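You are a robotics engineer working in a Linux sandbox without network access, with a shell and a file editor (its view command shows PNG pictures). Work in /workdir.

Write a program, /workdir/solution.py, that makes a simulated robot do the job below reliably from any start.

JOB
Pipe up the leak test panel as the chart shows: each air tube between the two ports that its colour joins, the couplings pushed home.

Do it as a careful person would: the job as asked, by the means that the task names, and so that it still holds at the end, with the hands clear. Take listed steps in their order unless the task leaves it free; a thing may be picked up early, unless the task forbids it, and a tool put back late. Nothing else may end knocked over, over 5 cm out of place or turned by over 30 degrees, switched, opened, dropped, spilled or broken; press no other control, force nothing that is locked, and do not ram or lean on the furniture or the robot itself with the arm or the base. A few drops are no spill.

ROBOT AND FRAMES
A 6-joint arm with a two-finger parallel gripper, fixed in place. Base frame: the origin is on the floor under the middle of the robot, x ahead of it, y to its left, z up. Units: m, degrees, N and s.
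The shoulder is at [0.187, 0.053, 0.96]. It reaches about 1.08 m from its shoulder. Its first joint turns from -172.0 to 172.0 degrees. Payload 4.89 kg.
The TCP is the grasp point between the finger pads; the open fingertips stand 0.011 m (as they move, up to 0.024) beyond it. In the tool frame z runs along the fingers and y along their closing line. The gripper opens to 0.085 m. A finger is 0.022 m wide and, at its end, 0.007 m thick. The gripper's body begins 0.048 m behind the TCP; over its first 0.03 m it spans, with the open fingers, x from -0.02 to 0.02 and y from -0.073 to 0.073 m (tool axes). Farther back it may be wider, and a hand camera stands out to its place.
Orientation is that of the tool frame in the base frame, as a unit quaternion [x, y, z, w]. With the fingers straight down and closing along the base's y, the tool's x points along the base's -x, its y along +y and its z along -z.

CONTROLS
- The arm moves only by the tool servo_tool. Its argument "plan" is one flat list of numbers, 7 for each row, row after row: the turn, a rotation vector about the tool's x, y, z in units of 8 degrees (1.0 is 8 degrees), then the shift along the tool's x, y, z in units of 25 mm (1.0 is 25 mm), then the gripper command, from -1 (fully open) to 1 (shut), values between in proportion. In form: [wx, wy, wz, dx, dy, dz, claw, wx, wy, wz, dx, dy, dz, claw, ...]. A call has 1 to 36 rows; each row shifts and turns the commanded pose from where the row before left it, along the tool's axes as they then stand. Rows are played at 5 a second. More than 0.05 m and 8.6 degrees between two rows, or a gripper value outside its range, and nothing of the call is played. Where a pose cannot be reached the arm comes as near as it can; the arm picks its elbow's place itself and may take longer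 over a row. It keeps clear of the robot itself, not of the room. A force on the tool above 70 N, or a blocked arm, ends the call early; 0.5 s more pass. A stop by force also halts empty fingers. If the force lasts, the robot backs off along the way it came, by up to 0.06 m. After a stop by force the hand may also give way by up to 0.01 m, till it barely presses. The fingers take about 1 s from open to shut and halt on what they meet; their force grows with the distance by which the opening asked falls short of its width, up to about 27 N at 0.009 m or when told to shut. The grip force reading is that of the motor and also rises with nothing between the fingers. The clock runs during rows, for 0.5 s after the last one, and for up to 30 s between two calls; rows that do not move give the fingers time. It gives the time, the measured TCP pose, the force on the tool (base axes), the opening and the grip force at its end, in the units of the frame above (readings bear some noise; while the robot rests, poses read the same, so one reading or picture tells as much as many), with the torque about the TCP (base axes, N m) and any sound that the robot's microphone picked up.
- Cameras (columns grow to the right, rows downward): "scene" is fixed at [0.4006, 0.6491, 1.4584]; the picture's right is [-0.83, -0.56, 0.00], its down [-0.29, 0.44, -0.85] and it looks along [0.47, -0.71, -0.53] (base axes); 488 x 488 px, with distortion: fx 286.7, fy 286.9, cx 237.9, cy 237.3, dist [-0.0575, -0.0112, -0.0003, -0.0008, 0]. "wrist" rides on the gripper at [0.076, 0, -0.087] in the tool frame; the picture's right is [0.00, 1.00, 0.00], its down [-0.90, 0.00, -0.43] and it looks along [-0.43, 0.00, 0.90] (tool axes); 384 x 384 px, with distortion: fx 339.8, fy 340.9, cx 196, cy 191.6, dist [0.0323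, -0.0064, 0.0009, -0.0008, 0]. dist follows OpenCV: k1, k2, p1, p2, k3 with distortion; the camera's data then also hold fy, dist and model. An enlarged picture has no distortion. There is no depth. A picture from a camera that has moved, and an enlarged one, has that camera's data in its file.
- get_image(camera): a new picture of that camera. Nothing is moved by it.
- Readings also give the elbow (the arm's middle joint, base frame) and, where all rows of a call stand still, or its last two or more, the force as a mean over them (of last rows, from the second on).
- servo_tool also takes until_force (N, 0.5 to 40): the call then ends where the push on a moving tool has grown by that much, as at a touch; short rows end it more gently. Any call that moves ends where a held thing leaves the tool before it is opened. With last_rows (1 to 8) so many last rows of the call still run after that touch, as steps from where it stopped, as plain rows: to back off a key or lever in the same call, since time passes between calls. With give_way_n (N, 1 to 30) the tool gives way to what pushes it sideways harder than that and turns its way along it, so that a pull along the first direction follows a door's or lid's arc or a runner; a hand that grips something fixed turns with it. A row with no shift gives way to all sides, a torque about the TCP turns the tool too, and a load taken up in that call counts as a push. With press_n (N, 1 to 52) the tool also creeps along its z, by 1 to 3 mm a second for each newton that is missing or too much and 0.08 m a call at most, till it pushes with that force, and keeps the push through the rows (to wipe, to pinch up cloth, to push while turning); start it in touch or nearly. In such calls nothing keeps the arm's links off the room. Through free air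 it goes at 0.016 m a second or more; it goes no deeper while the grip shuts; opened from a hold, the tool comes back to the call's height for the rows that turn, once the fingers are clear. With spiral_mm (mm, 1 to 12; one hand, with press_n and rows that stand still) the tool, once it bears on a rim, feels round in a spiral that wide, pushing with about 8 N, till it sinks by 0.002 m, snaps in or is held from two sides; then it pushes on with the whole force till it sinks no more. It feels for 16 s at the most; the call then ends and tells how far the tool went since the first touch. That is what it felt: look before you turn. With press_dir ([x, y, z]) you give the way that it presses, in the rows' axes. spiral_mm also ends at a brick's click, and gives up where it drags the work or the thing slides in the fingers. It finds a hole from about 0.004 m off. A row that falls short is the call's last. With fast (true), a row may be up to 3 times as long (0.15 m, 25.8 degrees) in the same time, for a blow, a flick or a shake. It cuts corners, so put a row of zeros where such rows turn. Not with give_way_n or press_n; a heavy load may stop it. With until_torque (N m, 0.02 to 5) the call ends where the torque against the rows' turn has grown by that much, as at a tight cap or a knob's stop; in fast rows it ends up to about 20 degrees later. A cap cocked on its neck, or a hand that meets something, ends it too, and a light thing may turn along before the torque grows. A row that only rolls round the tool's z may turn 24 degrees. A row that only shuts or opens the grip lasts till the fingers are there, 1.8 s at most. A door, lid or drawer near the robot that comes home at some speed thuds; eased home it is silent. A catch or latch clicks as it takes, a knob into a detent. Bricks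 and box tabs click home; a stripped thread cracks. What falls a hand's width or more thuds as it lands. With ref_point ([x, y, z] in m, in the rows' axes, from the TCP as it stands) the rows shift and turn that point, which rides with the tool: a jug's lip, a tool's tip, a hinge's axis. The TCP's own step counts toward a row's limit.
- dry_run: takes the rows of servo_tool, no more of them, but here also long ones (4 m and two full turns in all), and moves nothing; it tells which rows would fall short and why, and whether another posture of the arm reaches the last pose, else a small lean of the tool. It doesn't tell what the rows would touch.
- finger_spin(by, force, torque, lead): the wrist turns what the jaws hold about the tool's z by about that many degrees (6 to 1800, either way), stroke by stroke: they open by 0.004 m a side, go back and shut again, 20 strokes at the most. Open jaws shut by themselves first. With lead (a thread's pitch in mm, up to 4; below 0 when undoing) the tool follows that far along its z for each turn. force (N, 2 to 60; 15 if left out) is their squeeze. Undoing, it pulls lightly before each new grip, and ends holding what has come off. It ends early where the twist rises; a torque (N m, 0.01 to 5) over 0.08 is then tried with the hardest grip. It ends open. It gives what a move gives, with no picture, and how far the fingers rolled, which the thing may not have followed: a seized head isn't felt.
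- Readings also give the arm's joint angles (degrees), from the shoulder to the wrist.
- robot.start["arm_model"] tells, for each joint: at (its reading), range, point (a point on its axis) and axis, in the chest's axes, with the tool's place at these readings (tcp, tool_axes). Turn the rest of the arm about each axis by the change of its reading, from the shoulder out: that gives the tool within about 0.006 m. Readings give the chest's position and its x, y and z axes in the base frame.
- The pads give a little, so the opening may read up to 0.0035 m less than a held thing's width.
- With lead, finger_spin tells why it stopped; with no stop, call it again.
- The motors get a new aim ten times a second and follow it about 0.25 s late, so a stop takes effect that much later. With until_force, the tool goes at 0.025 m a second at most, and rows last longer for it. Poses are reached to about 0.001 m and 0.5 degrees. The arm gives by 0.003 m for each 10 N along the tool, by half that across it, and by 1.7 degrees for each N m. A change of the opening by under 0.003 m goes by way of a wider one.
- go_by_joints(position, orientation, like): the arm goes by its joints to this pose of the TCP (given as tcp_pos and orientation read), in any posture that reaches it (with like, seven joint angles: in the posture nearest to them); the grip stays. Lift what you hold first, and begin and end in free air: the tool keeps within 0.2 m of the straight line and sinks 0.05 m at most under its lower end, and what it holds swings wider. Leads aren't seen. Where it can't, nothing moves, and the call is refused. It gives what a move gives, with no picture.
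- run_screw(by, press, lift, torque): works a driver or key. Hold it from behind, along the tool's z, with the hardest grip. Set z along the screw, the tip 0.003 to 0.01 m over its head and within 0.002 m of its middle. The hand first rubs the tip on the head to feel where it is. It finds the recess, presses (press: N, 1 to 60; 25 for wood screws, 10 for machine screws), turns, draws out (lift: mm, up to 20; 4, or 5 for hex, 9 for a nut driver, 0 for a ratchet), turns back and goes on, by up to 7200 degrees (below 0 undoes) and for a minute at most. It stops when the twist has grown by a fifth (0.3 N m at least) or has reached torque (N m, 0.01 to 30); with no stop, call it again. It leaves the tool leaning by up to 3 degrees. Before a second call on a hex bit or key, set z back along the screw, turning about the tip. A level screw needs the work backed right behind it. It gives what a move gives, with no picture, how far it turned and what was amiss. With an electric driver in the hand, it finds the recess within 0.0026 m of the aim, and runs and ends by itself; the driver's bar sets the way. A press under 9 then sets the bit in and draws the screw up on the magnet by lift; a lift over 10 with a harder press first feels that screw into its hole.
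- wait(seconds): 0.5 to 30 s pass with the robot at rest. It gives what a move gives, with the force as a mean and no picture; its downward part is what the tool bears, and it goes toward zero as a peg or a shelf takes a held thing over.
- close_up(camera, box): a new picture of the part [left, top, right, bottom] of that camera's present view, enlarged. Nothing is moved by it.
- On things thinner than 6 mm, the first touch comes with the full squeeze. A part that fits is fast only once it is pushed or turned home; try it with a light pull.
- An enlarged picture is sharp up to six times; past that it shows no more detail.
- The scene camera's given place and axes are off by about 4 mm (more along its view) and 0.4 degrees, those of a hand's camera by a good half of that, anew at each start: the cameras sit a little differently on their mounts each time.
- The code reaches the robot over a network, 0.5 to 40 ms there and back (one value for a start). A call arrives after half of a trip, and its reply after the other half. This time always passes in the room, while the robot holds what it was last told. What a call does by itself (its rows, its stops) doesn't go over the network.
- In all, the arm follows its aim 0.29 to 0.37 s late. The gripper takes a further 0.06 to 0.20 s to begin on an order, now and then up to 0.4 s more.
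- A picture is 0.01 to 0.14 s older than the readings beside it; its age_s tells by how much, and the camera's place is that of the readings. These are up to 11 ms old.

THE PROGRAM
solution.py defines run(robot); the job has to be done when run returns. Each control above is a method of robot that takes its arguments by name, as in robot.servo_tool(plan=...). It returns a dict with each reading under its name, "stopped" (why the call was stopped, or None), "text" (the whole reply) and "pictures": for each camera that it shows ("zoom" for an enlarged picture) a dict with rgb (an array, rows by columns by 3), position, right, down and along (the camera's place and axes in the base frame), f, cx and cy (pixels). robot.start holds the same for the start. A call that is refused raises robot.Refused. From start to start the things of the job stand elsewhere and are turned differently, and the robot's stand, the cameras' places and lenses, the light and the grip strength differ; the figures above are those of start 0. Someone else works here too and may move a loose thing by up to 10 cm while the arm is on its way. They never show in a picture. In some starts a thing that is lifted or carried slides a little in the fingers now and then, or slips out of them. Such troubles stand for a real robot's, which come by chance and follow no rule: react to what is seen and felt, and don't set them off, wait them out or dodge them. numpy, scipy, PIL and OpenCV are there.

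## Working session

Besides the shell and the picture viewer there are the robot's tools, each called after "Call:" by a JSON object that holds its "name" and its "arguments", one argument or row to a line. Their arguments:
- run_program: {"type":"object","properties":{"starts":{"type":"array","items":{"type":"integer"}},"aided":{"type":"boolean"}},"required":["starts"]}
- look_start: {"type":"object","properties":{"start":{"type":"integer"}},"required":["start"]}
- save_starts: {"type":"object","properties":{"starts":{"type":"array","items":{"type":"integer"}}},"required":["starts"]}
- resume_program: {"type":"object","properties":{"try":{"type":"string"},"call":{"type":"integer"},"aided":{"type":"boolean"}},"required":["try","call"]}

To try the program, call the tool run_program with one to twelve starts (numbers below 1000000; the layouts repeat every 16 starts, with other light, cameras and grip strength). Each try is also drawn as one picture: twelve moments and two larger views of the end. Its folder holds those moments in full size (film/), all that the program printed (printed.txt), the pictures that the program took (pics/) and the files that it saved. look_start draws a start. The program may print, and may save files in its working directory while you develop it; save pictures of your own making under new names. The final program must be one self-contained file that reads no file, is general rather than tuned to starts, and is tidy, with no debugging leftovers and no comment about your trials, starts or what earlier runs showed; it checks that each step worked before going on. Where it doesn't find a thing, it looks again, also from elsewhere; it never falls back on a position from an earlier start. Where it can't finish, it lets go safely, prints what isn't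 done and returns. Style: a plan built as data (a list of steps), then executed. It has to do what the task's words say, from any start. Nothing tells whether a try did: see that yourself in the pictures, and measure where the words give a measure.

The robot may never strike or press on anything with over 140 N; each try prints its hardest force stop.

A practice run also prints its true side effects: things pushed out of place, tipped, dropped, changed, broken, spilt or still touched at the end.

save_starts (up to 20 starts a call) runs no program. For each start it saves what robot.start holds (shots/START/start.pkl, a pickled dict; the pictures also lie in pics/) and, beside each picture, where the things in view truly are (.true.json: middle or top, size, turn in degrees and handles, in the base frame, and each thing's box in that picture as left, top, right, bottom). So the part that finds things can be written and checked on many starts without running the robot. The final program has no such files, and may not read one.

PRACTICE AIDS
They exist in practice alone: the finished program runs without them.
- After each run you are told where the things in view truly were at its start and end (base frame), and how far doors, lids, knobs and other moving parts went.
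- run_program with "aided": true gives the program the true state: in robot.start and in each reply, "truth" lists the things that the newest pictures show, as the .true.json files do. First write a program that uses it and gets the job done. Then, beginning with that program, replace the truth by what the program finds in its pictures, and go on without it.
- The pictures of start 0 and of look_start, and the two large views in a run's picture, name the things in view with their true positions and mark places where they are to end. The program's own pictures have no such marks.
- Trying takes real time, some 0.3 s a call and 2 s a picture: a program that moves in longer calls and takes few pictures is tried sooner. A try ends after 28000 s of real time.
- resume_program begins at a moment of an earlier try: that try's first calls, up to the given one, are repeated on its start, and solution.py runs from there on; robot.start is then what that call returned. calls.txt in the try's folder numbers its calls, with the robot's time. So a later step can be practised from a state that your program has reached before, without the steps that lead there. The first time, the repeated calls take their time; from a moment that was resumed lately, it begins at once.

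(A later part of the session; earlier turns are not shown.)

```bash
cd /workdir; ls; wc -l src/*; cat src/00_head.py src/10_view.py src/20_arm.py
```

```text
build.sh
dev
mont.py
pics
runs
shots
solution.py
src
start0
view
   67 src/00_head.py
  105 src/10_view.py
  110 src/20_arm.py
  149 src/30_panel.py
   48 src/40_chart.py
  207 src/50_coupling.py
  107 src/60_grasp.py
  214 src/70_job.py
 1007 total
"""Pipe up the leak test panel: read the chart, then plug each air tube into its two ports.

Once the panel is found, all places are in the panel frame: the origin lies on the table under the
middle of the row of ports, x points into the panel, y to the left and z up.
"""
from collections import Counter
from dataclasses import dataclass
from functools import cache, cached_property

import cv2
import numpy as np
from scipy.ndimage import map_coordinates
from scipy.optimize import least_squares
from scipy.spatial import cKDTree
from scipy.spatial.transform import Rotation

COLOURS = ("red", "orange", "yellow", "green", "blue", "purple", "black")
HUES = (1, 24, 47, 128, 218, 274)
BLUE, BLACK = COLOURS.index("blue"), COLOURS.index("black")
PLAIN, HIDDEN = -1, -2

# The parts (m).
RING_DIAMETER = 0.016
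PORT_HEIGHT = 0.046
PLATE_LIP = 0.012
BODY_RADIUS = 0.007
BODY_LENGTH = 0.032
TAPER_LENGTH = 0.006
TAIL_RADIUS = 0.004
SPIGOT_LENGTH = 0.013

# The hand (m).
MAX_GAP = 0.085
FINGER_REACH = 0.0235
FINGER_WIDTH = 0.022
FINGER_THICKNESS = 0.007
CAMERA_PLACE = np.array([0.076, 0.0, -0.087 - FINGER_REACH])
CAMERA_LEAN = 25.5

X, Y, Z = np.eye(3)


class Trouble(Exception):
    """Something that keeps the job from going on."""


def unit(v):
    return v / np.linalg.norm(v, axis=-1, keepdims=True)


def turn(axis, degrees):
    return Rotation.from_rotvec(np.radians(degrees) * axis).as_matrix()


def hand_axes(yaw, pitch):
    """Tool axes with the fingers pointing down, swung forward by pitch, facing along yaw."""
    return turn(Z, yaw) @ turn(Y, 180 - pitch)


def heading(v):
    return np.degrees(np.arctan2(v[1], v[0]))


def wrap(degrees):
    return (degrees + 180) % 360 - 180


# ---------------------------------------------------------------- pictures

class View:
    """A white-balanced picture with its camera and the hand's pose (tip, axes, gap) at that time."""

    def __init__(self, picture, place, axes, hand, gains=None):
        rgb = np.asarray(picture["rgb"], np.float32)
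        self.gains = self.white_balance(rgb) if gains is None else gains
        self.rgb = rgb * self.gains
        self.place, self.axes, self.hand = place, axes, hand
        self.f = np.array([picture["f"], picture.get("fy", picture["f"])], float)
        self.centre = np.array([picture["cx"], picture["cy"]], float) - 0.5
        self.dist = np.array(picture.get("dist", np.zeros(5)), float)

    @staticmethod
    def white_balance(rgb):
        pixels = rgb[::3, ::3].reshape(-1, 3)
        top, low = pixels.max(1), pixels.min(1)
        grey = pixels[(top > 70) & (top < 245) & (top - low < 0.25 * top)]
        if len(grey) < 100:
            return np.ones(3, np.float32)
        return 1 / np.median(grey / grey.mean(1, keepdims=True), axis=0)

    def project(self, points):
        q = (np.asarray(points) - self.place) @ self.axes
        xy = q[..., :2] / np.maximum(q[..., 2:], 1e-3)
        if self.dist.any():
            k1, k2, p1, p2 = self.dist[:4]
            xy = np.clip(xy, -1.2, 1.2)
            r2 = (xy ** 2).sum(-1, keepdims=True)
            xy = xy * (1 + k1 * r2 + k2 * r2 ** 2 + 2 * (xy @ [p2, p1])[..., None]) + r2 * [p2, p1]
        return xy * self.f + self.centre

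    def normalise(self, pixels):
        matrix = np.array([[self.f[0], 0, self.centre[0]], [0, self.f[1], self.centre[1]], [0, 0, 1]])
        return cv2.undistortPoints(np.reshape(pixels, (-1, 1, 2)).astype(float), matrix, self.dist)[:, 0]

    def rays(self, pixels):
        xy = self.normalise(pixels)
        return np.column_stack([xy, np.ones(len(xy))]) @ self.axes.T

    def cover(self, points):
        """Mask of the pixels that the hull of these points covers."""
        mask = np.zeros(self.rgb.shape[:2], np.uint8)
        pixels = np.clip(self.project(points), -20000, 20000).astype(np.int32)
        return cv2.fillConvexPoly(mask, cv2.convexHull(pixels), 1).astype(bool)

    @cached_property
    def colours(self):
        """Colour labels, with the highlights on black filled in and the shadows of the others left out."""
        rgb = cv2.GaussianBlur(self.rgb, (0, 0), 0.6)
        labels = colour_labels(rgb, dark=0)
        shade = rgb.max(2) / np.percentile(rgb.max(2), 80)
        scale = self.f[0] * max(-self.axes[2, 2], 0.3) / self.place[2]
        beside = cv2.dilate(cv2.morphologyEx((labels >= 0).astype(np.uint8), cv2.MORPH_OPEN, disc(0.008 * scale)),
                            disc(0.016 * scale))
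        filled = cv2.morphologyEx(shade, cv2.MORPH_OPEN, disc(0.009 * scale))
        labels[(labels == PLAIN) & (shade < 0.62) & (filled < np.where(beside, 0.26, 0.40))] = BLACK
        return labels

    @cached_property
    def labels(self):
        """The colours, with the hand and the look-alike parts of the panel marked as hidden."""
        labels = self.colours.copy()
        rows, columns = np.nonzero(labels != PLAIN)
        if len(rows):
            rays = self.rays(np.column_stack([columns, rows]))
            reach = self.place[0] - rays[:, 0] * self.place[2] / np.minimum(rays[:, 2], -1e-3)
            panel = (reach > -PLATE_LIP - 0.003) & np.isin(labels[rows, columns], (BLUE, BLACK))
            labels[rows[panel], columns[panel]] = HIDDEN
        tip, axes, gap = self.hand
        shorter = 0.0125 * (gap / MAX_GAP) ** 2.5
        for side in (-1, 1):
            for x, y, z in ((0.0125, (-0.0015, 0.009), (0.0015, -0.04)), (0.0125, (0, 0.018), (-0.003, -0.04)),
                            (0.02, (-0.003, 0.04), (-0.036, -0.06))):
                corners = [(a, side * (gap / 2 + b), c - shorter) for a in (-x, x) for b in y for c in z]
                labels[self.cover(tip + corners @ axes.T)] = HIDDEN
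        return labels

    def label_at(self, points):
        pixels = np.round(self.project(points)).astype(int)
        inside = np.clip(pixels, 0, np.array(self.labels.shape[::-1]) - 1)
        return np.where((pixels == inside).all(-1), self.labels[inside[..., 1], inside[..., 0]], HIDDEN)

    def likeness(self, colour):
        """A picture that is bright where this one shows the colour."""
        if colour == BLACK:
            return -20 * np.sqrt(self.rgb.max(2))
        angles = np.radians(HUES[colour] - np.array([0, 120, 240]))
        return self.rgb @ np.cos(angles).astype(np.float32)


def disc(diameter):
    return cv2.getStructuringElement(cv2.MORPH_ELLIPSE, (int(min(diameter, 50)) | 1,) * 2)


def colour_labels(rgb, dark):
    """For each pixel the index of its tube colour, or PLAIN."""
    hue, saturation, value = np.moveaxis(cv2.cvtColor(rgb, cv2.COLOR_RGB2HSV), -1, 0)
    light = np.percentile(value, 80)
    labels = np.where(value < dark * light, BLACK, PLAIN)
    vivid = (saturation > 0.33) & (saturation * value > 0.12 * light)
    return np.where(vivid, np.argmin(np.abs(wrap(hue[..., None] - HUES)), -1), labels).astype(np.int8)


# ---------------------------------------------------------------- the arm

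class Arm:
    """Moves the point between the fingertips, and takes pictures, in the working frame."""

    def __init__(self, robot):
        self.robot = robot
        self.origin, self.frame = np.zeros(3), np.eye(3)
        self.mount = np.zeros(6)
        self.gains = None
        self.gap = MAX_GAP
        self.at_rest = True
        self.read(robot.start)
        self.aim = (self.tip, self.axes)

    def read(self, reply):
        self.reply = reply
        self.axes = self.frame.T @ Rotation.from_quat(reply["orientation"]).as_matrix()
        self.tip = (np.array(reply["tcp_pos"]) - self.origin) @ self.frame + FINGER_REACH * self.axes[:, 2]
        self.force = np.array(reply["force"]) @ self.frame
        return reply

    def set_frame(self, origin, axes):
        """Go on in a new frame, given in the present one."""
        self.aim = ((self.aim[0] - origin) @ axes, axes.T @ self.aim[1])
        self.origin, self.frame = self.origin + self.frame @ origin, self.frame @ axes
        self.read(self.reply)

    def rows(self, poses, step, swing=7.5):
        """Servo rows from the present aim through the poses, each with the aim that it leaves."""
        claw = float(np.clip(1 - 2 * self.gap / MAX_GAP, -1, 1))
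        tip, axes = self.aim
        rows = []
        for goal, goal_axes in poses:
            shift = goal - tip
            spin = Rotation.from_matrix(axes.T @ goal_axes).as_rotvec()
            count = int(np.ceil(max(1, np.linalg.norm(shift) / step, np.degrees(np.linalg.norm(spin)) / swing)))
            for _ in range(count):
                new_axes = axes @ Rotation.from_rotvec(spin / count).as_matrix()
                tcp_shift = shift / count - FINGER_REACH * (new_axes[:, 2] - axes[:, 2])
                row = [*(np.degrees(spin) / count / 8), *(tcp_shift @ axes / 0.025), claw]
                tip, axes = tip + shift / count, new_axes
                rows.append(([float(v) for v in row], (tip, axes)))
        return rows

    def follow(self, poses, step=0.035, gap=None, **options):
        """Go through the poses; tell whether the way was run to its end."""
        if gap is not None:
            self.gap = gap
        self.at_rest = False
        rows = self.rows(poses, step)
        for first in range(0, len(rows), 36):
            part = rows[first:first + 36]
            self.read(self.robot.servo_tool(plan=[v for row, _ in part for v in row], **options))
            self.aim = part[-1][1]
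            if self.reply["stopped"]:
                self.aim = (self.tip, self.axes)
                return False
        return True

    def move(self, tip, axes=None, **options):
        return self.follow([(np.asarray(tip, float), self.aim[1] if axes is None else axes)], **options)

    def place(self, tip, axes=None, **options):
        """Move in free air, then take out what the servo left over."""
        if not self.move(tip, axes, **options):
            return False
        axes = self.aim[1]
        for _ in range(3):
            if np.linalg.norm(self.tip - tip) < 0.0007:
                break
            self.aim = (tip + 0.6 * (self.tip - tip), self.axes)
            if not self.move(tip, axes):
                return False
        return True

    def grip(self, gap):
        self.follow([self.aim], gap=gap)
        return self.reply["finger_gap"]

    def can_reach(self, poses):
        rows = self.rows(poses, step=0.15, swing=30)
        try:
            return "every row is in reach" in self.robot.dry_run(plan=[v for row, _ in rows for v in row])["text"]
        except self.robot.Refused:
            return False

    def face(self, target, distance, yaw, pitch):
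        """Bring the target into the middle of the hand camera's view."""
        axes = hand_axes(yaw, pitch)
        sight = hand_axes(yaw, pitch + CAMERA_LEAN)[:, 2]
        return self.move(target - distance * sight - axes @ CAMERA_PLACE, axes)

    def settle(self):
        if not self.at_rest:
            self.read(self.robot.wait(seconds=0.8))
            self.at_rest = True

    def look(self, box=None):
        self.settle()
        if box is None:
            picture = self.robot.get_image(camera="wrist")["pictures"]["wrist"]
        else:
            picture = self.robot.close_up(camera="wrist", box=[int(v) for v in box])["pictures"]["zoom"]
        axes = self.frame.T @ np.column_stack([picture["right"], picture["down"], picture["along"]])
        place = (np.array(picture["position"]) - self.origin) @ self.frame + axes @ self.mount[:3]
        axes = axes @ Rotation.from_rotvec(self.mount[3:]).as_matrix()
        return View(picture, place, axes, (self.tip, self.axes, self.reply["finger_gap"]), self.gains)
```

```bash
cd /workdir; cat src/30_panel.py src/40_chart.py
```

```text
# ---------------------------------------------------------------- the panel

@dataclass
class Ring:
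    """A port's brass ring in one view: its middle and its diameter as tangents of the view angle."""
    view: View
    xy: np.ndarray
    size: float

    @property
    def ray(self):
        return self.view.axes @ [*self.xy, 1]

    @property
    def rough_place(self):
        return self.view.place + self.ray * RING_DIAMETER / self.size


def find_rings(view):
    """Whole brass rings with a dark hole in the middle."""
    scale = 3
    rgb = cv2.resize(cv2.GaussianBlur(view.rgb, (0, 0), 0.6), None, fx=scale, fy=scale,
                     interpolation=cv2.INTER_CUBIC)
    brass = (rgb[..., 0] + rgb[..., 1]) / 2 - rgb[..., 2]
    found = []
    for level in (15, 22, 30, 40, 52, 66):
        contours, tree = cv2.findContours((brass > level).astype(np.uint8), cv2.RETR_CCOMP, cv2.CHAIN_APPROX_NONE)
        for hole, (_, _, _, parent) in zip(contours, tree[0] if contours else []):
            if parent < 0 or len(hole) < 16:
                continue
            outline = contours[parent]
            (u, v), widths, _ = cv2.fitEllipse(outline)
            area, width = cv2.contourArea(outline), max(widths)
            if not (abs(area / (np.pi / 4 * widths[0] * widths[1] + 1e-9) - 1) < 0.012
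                    and area > 0.955 * cv2.contourArea(cv2.convexHull(outline))
                    and min(widths) > 0.4 * width and 0.12 < cv2.contourArea(hole) / area < 0.6
                    and np.hypot(*(hole[:, 0].mean(0) - (u, v))) < 0.06 * width):
                continue
            band = np.round((u, v) + 0.78 * (outline[:, 0] - (u, v))).astype(int)
            r, g, b = np.median(rgb[band[:, 1], band[:, 0]], axis=0)
            if 0.4 * (r - b) < g - b < 0.9 * (r - b) and rgb[int(v), int(u), 0] < 0.7 * r:
                found.append((abs(level / ((r + g) / 2 - b) - 0.5), np.array([u, v]), width, outline))
    rings, taken = [], []
    for _, middle, width, outline in sorted(found, key=lambda item: item[0]):
        if all(np.hypot(*(middle - other)) > width for other in taken):
            taken.append(middle)
            points = view.normalise((outline[:, 0] + 0.5) / scale - 0.5)
            xy, widths, _ = cv2.fitEllipse((1000 * points).astype(np.float32))
            height = np.ptp(points[:, 1]) * 1000
            rings.append(Ring(view, np.array(xy) / 1000, widths[0] * widths[1] / height / 1000))
    return rings


class PortRow:
    """The level row of ports, fitted together with the hand camera's mounting error."""

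    def __init__(self, rings):
        height = np.median([ring.rough_place[2] for ring in rings])
        places = np.array([r.view.place + r.ray * (height - r.view.place[2]) / r.ray[2] for r in rings])
        self.point = places.mean(0)
        inward = np.cross(np.linalg.svd(places - self.point)[2][0], Z)
        self.yaw = heading(inward * np.sign(inward @ rings[0].ray))
        self.stations = np.zeros(0)
        self.mount = np.zeros(6)
        self.sightings = []

    def at(self, station):
        return self.point + station * turn(Z, self.yaw)[:, 1]

    def add(self, rings, tolerance):
        """Match the rings that lie on the row with known ports, or take them as new ones."""
        along = turn(Z, self.yaw)[:, 1]
        for ring in rings:
            (depth, station), *_ = np.linalg.lstsq(np.column_stack([ring.ray, -along]),
                                                   self.point - ring.view.place, rcond=None)
            miss = np.linalg.norm(ring.view.place + depth * ring.ray - self.at(station))
            if miss > tolerance or abs(depth * ring.size / RING_DIAMETER - 1) > 0.25:
                continue
            if not np.any(np.abs(self.stations - station) < RING_DIAMETER):
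                self.stations = np.append(self.stations, station)
            self.sightings.append((int(np.argmin(np.abs(self.stations - station))), ring))
        if self.sightings:
            self.fit()

    def fit(self):
        index = np.array([i for i, _ in self.sightings])
        rings = [ring for _, ring in self.sightings]
        places, axes = np.array([r.view.place for r in rings]), np.array([r.view.axes for r in rings])
        xy, sizes = np.array([r.xy for r in rings]), np.array([r.size for r in rings])
        point, inward = self.point, turn(Z, self.yaw)[:, 0]

        def errors(v):
            self.mount, self.point, self.yaw, self.stations = v[:6], point + v[6] * inward + v[7] * Z, v[8], v[9:]
            q = np.einsum("ni,nij->nj", self.at(self.stations[index, None]) - places, axes) - v[:3]
            q = q @ Rotation.from_rotvec(v[3:6]).as_matrix()
            return np.concatenate([(q[:, :2] / q[:, 2:] - xy).ravel() / 0.0007, v[:3] / 0.0025, v[3:6] / 0.005,
                                   (q[:, 2] * sizes / RING_DIAMETER - 1) / 0.1])

        start = np.concatenate([self.mount, [0, 0, self.yaw], self.stations])
        best = least_squares(errors, start, loss="soft_l1", x_scale="jac")
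        self.error = np.median(np.abs(errors(best.x)[:xy.size]))


def spot_panel(arm):
    """Look round for a few ports in a row, and return a rough fit of it."""
    for pitch, radius in ((28, 0.45), (40, 0.52), (15, 0.45)):
        for yaw in (0, 30, -30, -60, 60, 90, 0, -90):
            arm.move(turn(Z, yaw) @ [radius, 0, 1.06], hand_axes(yaw, pitch))
            rings = find_rings(arm.look((86, 86, 298, 298)))
            if len(rings) < 3:
                continue
            rough = PortRow(rings)
            arm.face(rough.point, 0.36, rough.yaw, 28)
            rings = find_rings(arm.look((52, 52, 332, 332)))
            if len(rings) >= 3:
                row = PortRow(rings)
                row.add(rings, 0.01)
                if len(row.stations) >= 3:
                    return row
    raise Trouble("the panel was not found")


def survey_panel(arm):
    """Measure all ports, switch the arm to the panel frame and return their y, left to right."""
    row = spot_panel(arm)
    for side in (1, -1):
        for _ in range(8):
            end = side * np.max(side * row.stations)
            arm.face(row.at(end), 0.30, row.yaw, 28)
            row.add(find_rings(arm.look()), 0.012)
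            if np.max(side * row.stations) < side * end + RING_DIAMETER:
                break
    slants = ((30, 30), (-35, 12), (0, 38), (35, 12), (-35, 32), (35, 32), (0, 8), (-30, 28))
    for distance in (0.25, 0.29):
        ends = row.stations.min() + 0.03, row.stations.max() - 0.03
        for station, (yaw, pitch) in zip(np.linspace(*ends, len(slants)), slants):
            arm.face(row.at(station), distance, row.yaw - yaw, pitch)
            row.add(find_rings(arm.look((52, 52, 332, 332))), 0.008)
        seen = np.bincount([i for i, _ in row.sightings]) >= 2
        if seen.sum() == 2 * len(COLOURS):
            stations = np.sort(row.stations[seen])[::-1]
            middle = (stations[0] + stations[-1]) / 2
            arm.mount = row.mount
            arm.set_frame(row.at(middle) - PORT_HEIGHT * Z, turn(Z, row.yaw))
            log("row", round(row.error, 2), len(row.sightings), arm.origin, round(row.yaw, 2), row.mount * 1000)  # DEV
            return stations - middle
    raise Trouble(f"{seen.sum()} ports were found, not {2 * len(COLOURS)}")


# ---------------------------------------------------------------- the chart

def chart_colours(views, ports):
    """The colour of each port, from the rows of the picture that cut all lines just below the ports.

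    The views are enlargements taken from one pose. None if too few rows agree.
    """
    focal = views[0].f[0]
    spans = np.array([[-view.centre / view.f, (view.rgb.shape[1::-1] - view.centre) / view.f] for view in views])
    (left, top), (right, bottom) = spans[:, 0].min(0), spans[:, 1].max(0)
    x, y = np.meshgrid(np.arange(left, right, 1 / focal), np.arange(top, bottom, 1 / focal))
    votes = Counter()
    for slope in (0, -0.04, 0.04, -0.08, 0.08):
        rgb = np.zeros((*x.shape, 3), np.float32)
        for view in views:
            pixels = (np.dstack([x, y + slope * x]) * view.f + view.centre).astype(np.float32)
            inside = ((pixels >= 1) & (pixels <= np.array(view.rgb.shape[1::-1]) - 2)).all(-1)
            rgb[inside] = cv2.remap(view.rgb, pixels, None, cv2.INTER_LINEAR)[inside]
        rgb = cv2.blur(rgb, (1, 3))
        labels = colour_labels(rgb, dark=0.6)
        white = rgb.min(2)
        paper = cv2.morphologyEx(white, cv2.MORPH_CLOSE, np.ones((1, int(0.025 * focal) | 1)))
        ink = (white < 0.6 * paper) & (paper > 0.6 * np.percentile(white, 95))
        for row in range(len(ink)):
            runs = np.flatnonzero(np.diff(np.concatenate([[0], ink[row], [0]]))).reshape(-1, 2)
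            lines = np.array([a + np.argmin(white[row, a:b]) for a, b in runs if b - a > 1], int)[::-1]
            for first in range(len(lines) - len(ports) + 1):
                columns = lines[first:first + len(ports)]
                reading = tuple(int(label) for label in labels[row, columns])
                if sorted(reading) == sorted(2 * list(range(len(COLOURS)))) \
                        and np.corrcoef(columns, ports)[0, 1] > 0.995:
                    votes[reading] += 1
        if votes and max(votes.values()) >= max(6, 0.7 * sum(votes.values())):
            return votes.most_common(1)[0][0]
    return None


def read_chart(arm, ports):
    """For each colour the y of its two ports, the left one first."""
    for tip, pitch in (((-0.30, 0, 0.33), 58), ((-0.38, 0, 0.36), 58), ((-0.38, 0.1, 0.33), 66),
                       ((-0.38, -0.1, 0.33), 66)):
        arm.move(tip, hand_axes(0, pitch))
        reading = chart_colours([arm.look((0, 80, 200, 280)), arm.look((184, 80, 384, 280))], ports)
        if reading:
            return {colour: [y for y, c in zip(ports, reading) if c == colour] for colour in range(len(COLOURS))}
    raise Trouble("the chart could not be read")
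```

```bash
cd /workdir; cat src/50_coupling.py src/60_grasp.py
```

```text
# ---------------------------------------------------------------- finding couplings

@dataclass(eq=False)
class Coupling:
    """A coupling by the middle of its coloured body and the way that its spigot points."""
    colour: int
    middle: np.ndarray
    axis: np.ndarray
    score: float = 0.0

    def at(self, offset):
        return self.middle + offset * self.axis

    @property
    def yaw(self):
        return heading(self.axis)

    @property
    def tilt(self):
        return np.degrees(np.arcsin(self.axis[2]))

    @property
    def axes(self):
        return turn(Z, self.yaw) @ turn(Y, -self.tilt)


def body_rims():
    """Points on the three rims whose hull is a coupling's coloured body."""
    angles = np.linspace(0, 2 * np.pi, 48, endpoint=False)
    half = BODY_LENGTH / 2
    rims = ((-half, TAIL_RADIUS), (TAPER_LENGTH - half, BODY_RADIUS), (half, BODY_RADIUS))
    return np.array([(s, r * np.cos(a), r * np.sin(a)) for s, r in rims for a in angles])


BODY_RIMS = body_rims()

# Probes for a coupling: places along and across its axis (mm), whether they show its colour, weight.
PROBES = (
    ([(s, t) for s in (-9, -3, 3, 9) for t in (-4.5, 0, 4.5)], True, 3.0),
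    ([(14, -5), (14, 0), (14, 5)], True, 1.0),
    ([(-14, 0), (-19, 0), (-23, 0)], True, 1.0),
    ([(s, t) for s in (-8, 2, 12) for t in (-10, 10)], False, 1.0),
    ([(-18, -7), (-18, 7), (-22, -6), (-22, 6)], False, 0.7),
    ([(20, -4), (20, 0), (20, 4), (24, 0), (29, 0), (33, 0)], False, 1.3),
)


def shape_scores(views, colour, middles, axes):
    """How well couplings at these poses would match the colour's outline in the views (0 to 1)."""
    spots = np.concatenate([spots for spots, _, _ in PROBES]) / 1000
    wanted = np.concatenate([[shows] * len(spots) for spots, shows, _ in PROBES])
    weights = np.concatenate([[weight / len(spots)] * len(spots) for spots, _, weight in PROBES])
    good, total = np.zeros(len(middles)), np.zeros(len(middles))
    for view in views:
        across = np.cross(axes, unit(middles - view.place))
        sine = np.maximum(np.linalg.norm(across, axis=1, keepdims=True), 0.3)
        along = spots[:, 0] + (spots[:, 0] > BODY_LENGTH / 2) * BODY_RADIUS * np.sqrt(np.abs(1 / sine ** 2 - 1))
        labels = view.label_at(middles[:, None] + along[..., None] * axes[:, None]
                               + spots[:, 1:] * (across / sine)[:, None])
        seen = labels != HIDDEN
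        match = np.where(wanted & (labels >= 0) & (labels != colour), 0.6, (labels == colour) == wanted)
        good += (match * seen) @ weights
        total += seen @ weights
    return (good + 1.0) / (total + 2.0)


def outline_edges(view, likeness, coupling, span):
    """Points of the body on its outline, their normals in the picture and the edge found next to each."""
    axes = coupling.axes
    pixels = view.project(coupling.middle + BODY_RIMS @ axes.T)
    hull = cv2.convexHull(pixels.astype(np.float32), returnPoints=False)[:, 0]
    hull = np.append(hull, hull[0])
    arc = np.concatenate([[0], np.cumsum(np.linalg.norm(np.diff(pixels[hull], axis=0), axis=1))])
    stops = np.linspace(0, arc[-1], 72, endpoint=False)
    points = np.column_stack([np.interp(stops, arc, column) for column in BODY_RIMS[hull].T])
    pixels = view.project(coupling.middle + points @ axes.T)
    normals = unit((np.roll(pixels, -1, 0) - np.roll(pixels, 1, 0))[:, ::-1] * (1, -1))
    normals *= np.sign(((pixels - pixels.mean(0)) * normals).sum(1, keepdims=True))
    scale = view.f[0] / ((coupling.middle - view.place) @ view.axes[:, 2])
    offsets = np.arange(-1, 1.001, 1 / 16) * max(span * scale, 1.6)
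    slope = 0
    for shift in (-0.8, 0.8):
        line = pixels[:, None] + (offsets + shift)[:, None] * normals[:, None]
        slope = slope - np.sign(shift) * map_coordinates(likeness, (line[..., 1], line[..., 0]), order=1,
                                                          mode="nearest")
    peak = np.argmax(slope * (1 - 0.3 * (offsets / offsets[-1]) ** 2), axis=1)
    strength = slope[np.arange(len(peak)), peak]
    crest = np.maximum(slope - 0.7 * strength[:, None], 0) * (np.abs(offsets - offsets[peak, None]) < 2) + 1e-9
    edges = pixels + (crest @ offsets / crest.sum(1))[:, None] * normals
    across = unit(np.cross(coupling.axis, coupling.middle - view.place)) @ axes
    on_tube = (points[:, 0] < 0) & (np.abs(points @ across) < 0.003)
    usable = (strength > 6) & (peak > 0) & (peak < len(offsets) - 1) & ~on_tube
    return points, normals / scale, edges, usable


def fit_coupling(views, guess, slack=(0.004, 15), spans=(0.003, 0.002, 0.0012), held=False):
    """Fit the body's outline to the edges in the views; the score is the share of it that agrees.

    The unknowns are a shift, two angles and a margin by which blur shrinks the outline.
    """
    pictures = [cv2.GaussianBlur(view.likeness(guess.colour), (0, 0), 0.8) for view in views]
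    limits = np.repeat([*slack, 0.00005 if held else 0.0005], (3, 2, 1))
    change, base = np.zeros(6), guess.axes

    def posed(v):
        v = v * limits
        return Coupling(guess.colour, guess.middle + v[:3], unit(base @ [1, *np.radians(v[3:5])]))

    def misses(v):
        coupling = posed(v)
        axes = coupling.axes
        return np.concatenate([((view.project(coupling.middle + points @ axes.T) - edges) * normals).sum(1)
                               for view, points, normals, edges in matches]) + v[5] * limits[5]

    for span in spans:
        coupling, matches, tried = posed(change), [], 0
        for view, picture in zip(views, pictures):
            points, normals, edges, usable = outline_edges(view, picture, coupling, span)
            labels = view.label_at(coupling.middle + points @ coupling.axes.T)
            free = np.isin(labels, (PLAIN, BLACK, guess.colour)) | held
            tried += free.sum()
            matches.append((view, points[usable & free], normals[usable & free], edges[usable & free]))
        change = least_squares(lambda v: np.concatenate([np.arcsinh(misses(v) / 0.0003) / 2, v]), change,
                               max_nfev=12).x
    result = posed(change)
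    result.score = np.sum(np.abs(misses(change)) < 0.0008) / max(tried, 36)
    return result


def views_of(views, point):
    return [view for view in views if view.label_at(point) != HIDDEN]


def thick_spots(view, colour):
    """Rays to the places where the colour is too wide for a tube."""
    mask = cv2.morphologyEx((view.labels == colour).astype(np.uint8), cv2.MORPH_CLOSE, np.ones((3, 3)))
    crossed = cv2.morphologyEx(mask, cv2.MORPH_CLOSE, np.ones((9, 9))) & (view.labels >= 0)
    width = cv2.distanceTransform(mask | crossed, cv2.DIST_L2, 5)
    rows, columns = np.nonzero((width >= cv2.dilate(width, np.ones((5, 5))) - 0.6) & (width > 3))
    if not len(rows):
        return np.zeros((0, 3))
    rays = view.rays(np.column_stack([columns, rows]))
    radii = width[rows, columns] / view.f[0] * (BODY_RADIUS - view.place[2]) / rays[:, 2]
    return rays[(radii > 0.0047) & (radii < 0.018)]


def find_couplings(views, colour):
    """All couplings of a colour that at least two views show, the surest first."""
    heights = np.array([0.007, 0.011, 0.016, 0.022, 0.029, 0.037, 0.046, 0.056])[:, None, None]
    spots = []
    for view in views:
        rays = thick_spots(view, colour)
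        spots.append((view.place + rays * (heights - view.place[2]) / rays[:, 2:]).reshape(-1, 3))
    grid = np.array([0.002, 0.002, 0.001])
    spots = np.unique(np.round(np.concatenate(spots) / grid), axis=0) * grid
    spots = spots[spots[:, 0] < -BODY_RADIUS]
    labels = np.array([view.label_at(spots) for view in views])
    spots = spots[((labels >= 0).sum(0) >= 2) & ((labels == PLAIN).sum(0) < (labels == colour).sum(0) / 1.9)]
    directions = np.array([turn(Z, yaw) @ turn(Y, tilt) @ X for yaw in range(0, 360, 12) for tilt in (0, -25, 25)])
    found = []
    while len(spots):
        near = np.linalg.norm(spots[:, :2] - spots[0, :2], axis=1) < 0.04
        group, spots = spots[near], spots[~near]
        group = group[::1 + len(group) // 200]
        middles, axes = np.repeat(group, len(directions), 0), np.tile(directions, (len(group), 1))
        above = middles[:, 2] > 0.005 + 0.012 * np.abs(axes[:, 2])
        middles, axes = middles[above], axes[above]
        seen_by = [view for view in views if (view.label_at(group) != HIDDEN).any()]
        scores = shape_scores(seen_by, colour, middles, axes)
        while scores.max() > 0.72:
            best = np.argmax(scores)
            found.append(Coupling(colour, middles[best], axes[best], scores[best]))
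            scores[np.linalg.norm(middles[:, :2] - middles[best, :2], axis=1) < 0.012] = 0
    couplings = []
    for guess in sorted(found, key=lambda c: -c.score)[:6]:
        if any(overlap(guess, other) for other in couplings):
            continue
        seen_by = views_of(views, guess.middle)
        fitted = fit_coupling(seen_by, guess)
        shape = shape_scores(seen_by, colour, fitted.middle[None], fitted.axis[None])[0]
        fitted.parts = (guess.score, shape, fitted.score, len(seen_by))  # DEV
        if shape > 0.76 and fitted.score > 0.45 and not any(overlap(fitted, other) for other in couplings):
            fitted.score = shape + 0.3 * fitted.score
            couplings.append(fitted)
    return sorted(couplings, key=lambda c: -c.score)


def overlap(one, other):
    along, side, up = (one.middle - other.middle) @ other.axes
    return abs(along) < 0.025 and abs(side) < 0.009 and abs(up) < 0.02


def tube_cloud(views, middle, radius=0.045, top=0.07, cell=0.002):
    """The points round a place that show one tube colour in all views, and their colours."""
    steps = np.arange(-radius, radius, cell)
    points = np.stack(np.meshgrid(middle[0] + steps, middle[1] + steps, np.arange(cell, top, cell)), -1)
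    points = points[points[..., 0] < -0.004]
    labels = np.zeros((0, len(points)), int)
    for view in views:
        labels = np.vstack([labels, view.label_at(points)])
        keep = labels[-1] != PLAIN
        points, labels = points[keep], labels[:, keep]
    votes = np.array([(labels == colour).sum(0) for colour in range(len(COLOURS))])
    keep = votes.max(0) >= np.maximum(2, 0.6 * votes.sum(0))
    return points[keep], votes.argmax(0)[keep]


# ---------------------------------------------------------------- choosing a grasp

PLUG_PITCH = 20
CARRY_HEIGHT = 0.075


def finger_section(depth):
    """Half width and thickness of a finger at this distance behind its tip."""
    return (np.where(depth < 0.035, FINGER_WIDTH / 2, 0.02),
            np.interp(depth, (0, 0.003, 0.006, 0.02, 0.04, 0.07), (FINGER_THICKNESS, 0.008, 0.013, 0.018, 0.03, 0.05)))


@cache
def hand_shell(gap):
    """Points on the outside of the fingers, the gripper's body and the camera, from the tip in tool axes."""
    points = []
    for depth in np.arange(0, 0.1, 0.005):
        half, thickness = finger_section(depth)
        points += [(x * half, side * (gap / 2 + y * thickness), -depth)
                   for x in (-1, -0.5, 0, 0.5, 1) for y in (0, 0.33, 0.67, 1) for side in (-1, 1)]
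    for angle in np.radians(np.arange(0, 360, 30)):
        points += [(0.042 * np.cos(angle), 0.042 * np.sin(angle), -depth) for depth in (0.105, 0.15, 0.2, 0.26)]
    points += [(-0.06, y, -depth) for y in (-0.02, 0.02) for depth in (0.125, 0.15)]
    points += [CAMERA_PLACE + (x, y, z) for x in (-0.015, 0.025) for y in (-0.016, 0.016) for z in (-0.03, 0.008)]
    return np.array(points)


def hits_fixture(points, seated, half_width):
    """Whether any point lies in the table, the panel, its chart or a seated coupling."""
    x, y, z = points.T
    height = np.select([x > 0.06, x > -0.002, x > -PLATE_LIP - 0.001], [0.5, 0.16, 0.009], 0)
    if np.any(z < np.where(np.abs(y) < half_width, height, 0) - 0.0001):
        return True
    return any(np.any((x > -BODY_LENGTH - 0.004) & (np.hypot(y - port, z - PORT_HEIGHT) < 0.011)) for port in seated)


@dataclass
class Grasp:
    tip: np.ndarray
    axes: np.ndarray
    gap: float
    way_in: np.ndarray
    cost: float = 0.0

    def back(self, distance):
        return self.tip - distance * self.way_in

    @property
    def hover(self):
        return self.back(max(0.03, CARRY_HEIGHT - self.tip[2]) / -self.way_in[2])

    def clash(self, cloud):
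        """About how many millimetres of other tubes the fingers would brush, land on or pinch."""
        brushed = np.zeros(len(cloud), bool)
        for distance in np.arange(0.07, -0.001, -0.005):
            x, y, z = ((cloud - self.back(distance)) @ self.axes).T
            half, thickness = finger_section(-z)
            beside = (z < 0.0005) & (np.abs(x) < half + 0.0005)
            brushed |= beside & (np.abs(y) > self.gap / 2 - 0.001) & (np.abs(y) < self.gap / 2 + thickness)
        pinched = beside & (np.abs(y) < self.gap / 2) & (z > -0.04)
        trodden = brushed & (np.abs(y) < self.gap / 2 + FINGER_THICKNESS) & (z > -0.025)
        weights = np.select([pinched, trodden, brushed], [1.0, 1.0, 0.15], 0)
        columns = {}
        for cell, weight in zip(map(tuple, np.round(cloud[weights > 0, :2] / 0.002)), weights[weights > 0]):
            columns[cell] = max(weight, columns.get(cell, 0))
        return 0.8 * sum(columns.values())


def strangers(coupling, cloud, colours):
    """The cloud without the coupling itself and the start of its own tube."""
    along, side, up = ((cloud - coupling.middle) @ coupling.axes).T
    own = (colours == coupling.colour) & (along > -0.04) & (along < 0.028) & (np.abs(side) < 0.011)
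    inside = (np.abs(along) < 0.016) & (np.hypot(side, up) < BODY_RADIUS + 0.0005)
    under = (np.abs(along) < 0.02) & (np.abs(side) < BODY_RADIUS) & (up < 0)
    return cloud[~(own | inside | under)]


def above_table(tip, axes, gap, clearance=0.001):
    drop = FINGER_WIDTH / 2 * abs(axes[2, 0]) + (gap / 2 + FINGER_THICKNESS) * abs(axes[2, 1])
    return np.array([tip[0], tip[1], max(tip[2], drop + clearance)])


def plug_grasps(coupling):
    """Grasps from which the coupling can be pushed into a port."""
    if abs(coupling.tilt) > 32 or abs(coupling.yaw) > 125:
        return
    for pitch, price in ((PLUG_PITCH, 0), (30, 2)):
        axes = hand_axes(coupling.yaw, pitch + coupling.tilt)
        for gap in (0.026, 0.020):
            for offset in (0, -0.004):
                tip = above_table(coupling.at(offset) - 0.0035 * coupling.axes[:, 2], axes, gap)
                for way_in in (-Z, axes[:, 2]):
                    yield Grasp(tip, axes, gap, way_in, price + 0.7 * (gap < 0.024) + 1.5 * (offset != 0))


def rank_grasps(grasps, cloud, seated, half_width):
    """The grasps that keep clear of everything rigid, the least obstructed first."""
    ranked = []
    for grasp in grasps:
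        shell = hand_shell(grasp.gap) @ grasp.axes.T
        swept = np.concatenate([shell + grasp.back(distance) for distance in np.arange(0, 0.07, 0.01)])
        if not hits_fixture(swept, seated, half_width):
            grasp.cost += grasp.clash(cloud)
            ranked.append(grasp)
    return sorted(ranked, key=lambda grasp: grasp.cost)
```

```bash
cd /workdir; cat src/70_job.py; cat dev/log.py dev/off.py build.sh
```

```text
# ---------------------------------------------------------------- the job

@dataclass(eq=False)
class Step:
    """Plug one end of the tube of this colour into the port at this y."""
    colour: int
    port: float
    other_port: float
    done: bool = False
    tries: int = 0


def loop_outline(step):
    """Roughly where the tube will lie, seen from above, once both its ends are in."""
    middle, half = (step.port + step.other_port) / 2, abs(step.port - step.other_port) / 2
    share = np.linspace(0, 1, 30)
    x = -0.01 - (0.175 - 0.25 * half) * share
    y = np.interp(share, (0, 0.35, 0.9, 1), (half, half, 0.02, 0))
    return np.concatenate([np.column_stack([x, middle + side * y]) for side in (-1, 1)])


class Job:
    def __init__(self, arm, ports):
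        self.arm, self.ports = arm, ports
        self.half_width = ports[0] + 0.055
        self.plan = []
        self.views = {}
        self.loose = []

    @property
    def seated(self):
        return [step.port for step in self.plan if step.done]

    # ------------------------------------------------------------ looking

    def rise(self, height=0.12):
        tip = self.arm.aim[0]
        if tip[2] < height - 0.005:
            self.arm.move((min(tip[0], -0.06), tip[1], height))

    def overview(self):
        """Take the missing pictures of the table and list the loose couplings."""
        stations = [(i, 0.1 * i) for i in range(-5, 6) if i not in self.views]
        if stations and abs(self.arm.tip[1] - stations[0][1]) > abs(self.arm.tip[1] - stations[-1][1]):
            stations.reverse()
        self.rise()
        self.arm.gap = MAX_GAP
        for i, y in stations:
            self.arm.face(np.array([-0.12, y, 0]), 0.34, 0, (8, -12)[i % 2])
            self.views[i] = self.arm.look()
        views = list(self.views.values())
        if self.arm.gains is None:
            self.arm.gains = np.median([view.gains for view in views], axis=0)
        self.loose = []
        for colour, count in Counter(step.colour for step in self.plan if not step.done).items():
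            found = [c for c in find_couplings(views, colour) if not self.is_seated(c)]
            self.loose += found[:count]

    def forget(self, *ys):
        self.views = {i: view for i, view in self.views.items() if not min(ys) - 0.27 < 0.1 * i < max(ys) + 0.27}

    def is_seated(self, coupling):
        return any(np.linalg.norm(coupling.middle - (-BODY_LENGTH / 2, port, PORT_HEIGHT)) < 0.018
                   for port in self.seated)

    def grasps_for(self, coupling, views):
        cloud = strangers(coupling, *tube_cloud(views, coupling.middle))
        return rank_grasps(plug_grasps(coupling), cloud, self.seated, self.half_width)

    def inspect(self, coupling):
        """Look closely from three sides; the coupling as it lies now (or None) and the views."""
        self.rise()
        self.arm.gap = MAX_GAP
        views = []
        for yaw, pitch in ((-40, 12), (0, -10), (40, 12)):
            self.arm.face(coupling.middle, 0.25, yaw, pitch)
            views.append(self.arm.look((100, 96, 292, 288)))
        found = [c for c in find_couplings(views, coupling.colour) if not self.is_seated(c)]
        near = [c for c in found if np.linalg.norm(c.middle - coupling.middle) < 0.015]
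        return min(near, key=lambda c: np.linalg.norm(c.middle - coupling.middle), default=None), views

    # ------------------------------------------------------------ choosing

    def choose(self):
        """The open step and loose coupling that are best taken next."""
        views = list(self.views.values())
        hindrance = {}
        for coupling in self.loose:
            grasps = self.grasps_for(coupling, views_of(views, coupling.middle))
            hindrance[coupling] = min(grasps[0].cost, 40) if grasps else 50
        options = []
        for step in self.plan:
            ends = [c for c in self.loose if c.colour == step.colour]
            if step.done:
                continue
            outline = loop_outline(step)
            covered = sum(np.interp(np.linalg.norm(outline - c.middle[:2], axis=1).min(), (0.015, 0.04), (1, 0))
                          for c in self.loose if c.colour != step.colour)
            for coupling in ends:
                cost = hindrance[coupling] + 6 * step.tries + 6 * covered
                cost += 5 * abs(step.port - coupling.middle[1])
                if step.other_port in self.seated:
                    cost -= 15
                for partner in (c for c in ends if c is not coupling):
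                    side = np.sign(coupling.at(-0.03)[1] - partner.at(-0.03)[1])
                    cost += 0.3 * hindrance[partner] + 12 * (side * (step.port - step.other_port) < 0)
                    cost += 14 * (side * (step.port - partner.middle[1]) < 0.02)
                options.append((cost, step, coupling))
        log("loose", [(COLOURS[c.colour][:3], *(c.middle * 1000).round().astype(int).tolist(), round(c.yaw), round(c.tilt), round(hindrance[c])) for c in self.loose])  # DEV
        return min(options, key=lambda option: option[0], default=(0, None, None))[1:]

    # ------------------------------------------------------------ handling

    def holding(self):
        return self.arm.reply["finger_gap"] > 0.010

    def pick(self, coupling, grasp):
        """Close the fingers on the coupling; its pose in the tool's axes, or None if the grip is wrong."""
        arm = self.arm
        arm.follow([(grasp.hover + 0.02 * Z, grasp.axes), (grasp.hover, grasp.axes)], gap=grasp.gap)
        view = arm.look((96, 20, 296, 220))
        now = fit_coupling([view], coupling, slack=(0.001, 3))
        log("hover", round(now.score, 2), (now.middle - coupling.middle) * 1000)  # DEV
        if now.score < 0.4 or np.linalg.norm(now.middle - coupling.middle) > 0.003:
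            return None
        arm.place(grasp.back(0.016), step=0.012)
        arm.move(grasp.tip, step=0.0015, until_force=4)
        short = arm.tip[2] - grasp.tip[2]
        log("down", (arm.tip - grasp.tip) * 1000, arm.force, bool(arm.reply["stopped"]))  # DEV
        gap = arm.grip(0)
        log("gap", gap, arm.reply["grasp_force"], arm.force)  # DEV
        if not 0.012 < gap < 0.0152:
            arm.grip(grasp.gap)
            arm.move(grasp.hover, step=0.012)
            return None
        middle, axis = (coupling.middle - arm.tip) @ arm.axes, coupling.axis @ arm.axes
        arm.move(grasp.hover, step=0.01)
        return Coupling(coupling.colour, middle * (1, 0, 1), unit(axis * (1, 0, 1)))

    def pose_for(self, held, shoulder):
        """The hand's pose that holds the coupling level, facing the panel, with its shoulder here."""
        axes = hand_axes(0, np.degrees(np.arctan2(held.axis[2], -held.axis[0])))
        return shoulder - axes @ held.at(BODY_LENGTH / 2), axes

    def check_hold(self, held):
        """How the coupling sits in the fingers now, or None if it isn't seen there."""
        arm = self.arm
        view = arm.look((136, 190, 256, 310))
        guess = Coupling(held.colour, arm.tip + arm.axes @ held.middle, arm.axes @ held.axis)
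        seen = fit_coupling([view], guess, slack=(0.002, 8), spans=(0.004, 0.002, 0.001, 0.0006), held=True)
        log("hold", round(seen.score, 2), (seen.middle - guess.middle) * 1000, round(seen.yaw - guess.yaw, 1), round(seen.tilt - guess.tilt, 1), "tip", (seen.at(0.028) - guess.at(0.028)) * 1000, true_error(arm, seen))  # DEV
        if seen.score < 0.5:
            return None
        return Coupling(held.colour, (seen.middle - arm.tip) @ arm.axes * (1, 0, 1),
                        unit(seen.axis @ arm.axes * (1, 0, 1)))

    def push_home(self, held, port):
        arm = self.arm
        home, axes = self.pose_for(held, np.array([0, port, PORT_HEIGHT]))
        arm.place(home - (SPIGOT_LENGTH + 0.004) * X, axes, step=0.008)
        arm.move(home + 0.008 * X, step=0.001, until_force=17)
        log("push", (arm.tip - home) * 1000, arm.force, arm.reply.get("heard"), bool(arm.reply["stopped"]))  # DEV
        arm.move(arm.tip - 0.006 * X, step=0.0007, until_force=4)
        log("pull", (arm.tip - home) * 1000, arm.force, arm.reply.get("heard"), bool(arm.reply["stopped"]))  # DEV
        return arm.tip[0] > home[0] - 0.003

    def plug(self, step, coupling):
        arm = self.arm
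        log("STEP", COLOURS[step.colour], round(step.port, 3), "t", arm.reply["time_s"], "pic", _n[0], "call", arm.robot.calls)  # DEV
        self.forget(coupling.middle[1])
        coupling, views = self.inspect(coupling)
        if coupling is None:
            return False
        grasps = self.grasps_for(coupling, views)
        log("seen", coupling.middle * 1000, round(coupling.yaw), round(coupling.tilt, 1), np.round(coupling.parts, 2), true_error(arm, coupling), [(round(g.cost, 1), g.gap) for g in grasps[:1]])  # DEV
        if not grasps:
            return False
        held = self.pick(coupling, grasps[0])
        if held is None or not self.holding():
            return False
        self.forget(coupling.middle[1], step.port)
        tip, axes = self.pose_for(held, np.array([-0.048, step.port, PORT_HEIGHT]))
        ok = arm.follow([(np.array([tip[0] - 0.01, tip[1], CARRY_HEIGHT]), axes), (tip, axes)], step=0.012)
        log("carry", arm.force, arm.reply["stopped"], arm.reply["finger_gap"])  # DEV
        if not self.holding():
            return False
        held = self.check_hold(held) or held
        seated = self.push_home(held, step.port)
        arm.grip(0.024)
        arm.move(arm.tip - 0.05 * arm.axes[:, 2], step=0.012)
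        return seated

    def execute(self, plan):
        self.plan = plan
        for _ in range(20):
            self.overview()
            step, coupling = self.choose()
            if step is None:
                break
            step.tries += 1
            step.done = self.plug(step, coupling)
        print("done", sum(step.done for step in plan), "tries", sum(step.tries for step in plan))


def build_plan(chart):
    return [Step(colour, port, other) for colour, pair in chart.items() for port, other in (pair, pair[::-1])]


def run(robot):
    robot = Spy(robot)  # DEV
    arm = Arm(robot)
    ports = survey_panel(arm)
    plan = build_plan(read_chart(arm, ports))
    Job(arm, ports).execute(plan)


import pickle, sys
np.set_printoptions(precision=1,suppress=True,linewidth=200)
_look=Arm.look
_n=[0]
TAG=['']
def log(*a):
    if a[0]=='row': a=[x.round(4).tolist() if isinstance(x,np.ndarray) else x for x in a]
    print(*a,file=open('log.txt','a'))
def true_error(arm,k):
    T=[t for t in (arm.robot.last_truth or []) if t['name']==COLOURS[k.colour]+' coupling']
    E=[((k.at(0.0065)-(np.array(t['centre'])-arm.origin)@arm.frame)@k.axes*1000,t['tilt']) for t in T]
    E=[e for e in E if np.linalg.norm(e[0])<15]
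    return 'TRUE %s %s'%E[0] if E else ''
def look(self,box=None):
    v=_look(self,box)
    _n[0]+=1; v.n=_n[0]
    who=TAG[0] or sys._getframe(1).f_code.co_name
    ok,png=cv2.imencode('.png',np.round(v.rgb/v.gains).astype(np.uint8))
    pickle.dump(dict(png=png,gains=v.gains,place=v.place,axes=v.axes,f=v.f,centre=v.centre,dist=v.dist,tip=self.tip,hand=self.axes,gap=self.reply['finger_gap'],origin=self.origin,frame=self.frame,truth=getattr(self.robot,'last_truth',None)),open('v%03d_%s.pkl'%(_n[0],who.strip('<>')),'wb'))
    return v
Arm.look=look
class Spy:
    def __init__(s,r): s._r=r; s.start=r.start; s.Refused=r.Refused; s.last_truth=None; s.calls=0
    def __getattr__(s,k):
        f=getattr(s._r,k)
        def g(**a):
            s.calls+=1
            o=f(**a)
            if 'truth' in o: s.last_truth=o['truth']
            if o['stopped'] and 'as much as was asked' not in o['stopped']: log('  !stop',s.calls,o['stopped'][:150])
            if o.get('heard') and o['heard']!='snap': log('  !heard',s.calls,o['heard'])
            if k=='servo_tool' and ('short' in o['text']): log('  !short',s.calls,[l for l in o['text'].split('\n') if 'short' in l][0][:200])
            return o
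        return g
import glob,pickle,sys,os
_src=''.join(open(f).read() for f in sorted(glob.glob('/workdir/src/*.py')))
open('/tmp/cur.py','w').write(_src)
sys.path.insert(0,'/tmp'); sys.path.insert(0,'/workdir/dev')
from cur import *
import cur
from m import mont
np.set_printoptions(precision=4,suppress=True,linewidth=200)
def lv(f,gains=True):
    d=pickle.load(open(f,'rb'))
    v=View(dict(rgb=cv2.imdecode(d['png'],1),f=d['f'][0],fy=d['f'][1],cx=d['centre'][0],cy=d['centre'][1],dist=d['dist']),d['place'],d['axes'],(d['tip'],d['hand'],d['gap']),d['gains'] if gains else None)
    v.d=d; v.name=f
    if int(f.split('runs/')[1][:3])>9: v.centre=d['centre']
    return v
def lvs(pat): return [lv(f) for f in sorted(glob.glob(pat))]
def bgr(v): return np.clip(v.rgb,0,255).astype(np.uint8)[...,::-1].copy()
PAL=np.array([(0,0,255),(0,128,255),(0,230,230),(0,180,0),(255,60,0),(200,0,160),(0,0,0),(150,150,150),(255,255,255)],np.uint8)
def lab(v): return PAL[v.labels]
def draw(im,v,k,col=(255,255,0)):
    p=v.project(k.middle+cur.BODY_RIMS@k.axes.T)
    cv2.polylines(im,[cv2.convexHull((p*16).astype(np.int32))],True,col,1,cv2.LINE_AA,4)
    a,b=(v.project(np.array([k.at(0.015),k.at(0.03)]))).astype(int); cv2.line(im,tuple(map(int,a)),tuple(map(int,b)),col,1)
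#!/bin/bash
# ./build.sh dev  -> with logging;  ./build.sh -> final
cd /workdir
if [ "$1" = dev ]; then cat src/*.py dev/log.py > solution.py; else cat src/*.py | grep -v '# DEV$' > solution.py; fi
python3 -c "import ast;ast.parse(open('/workdir/solution.py').read())"
```

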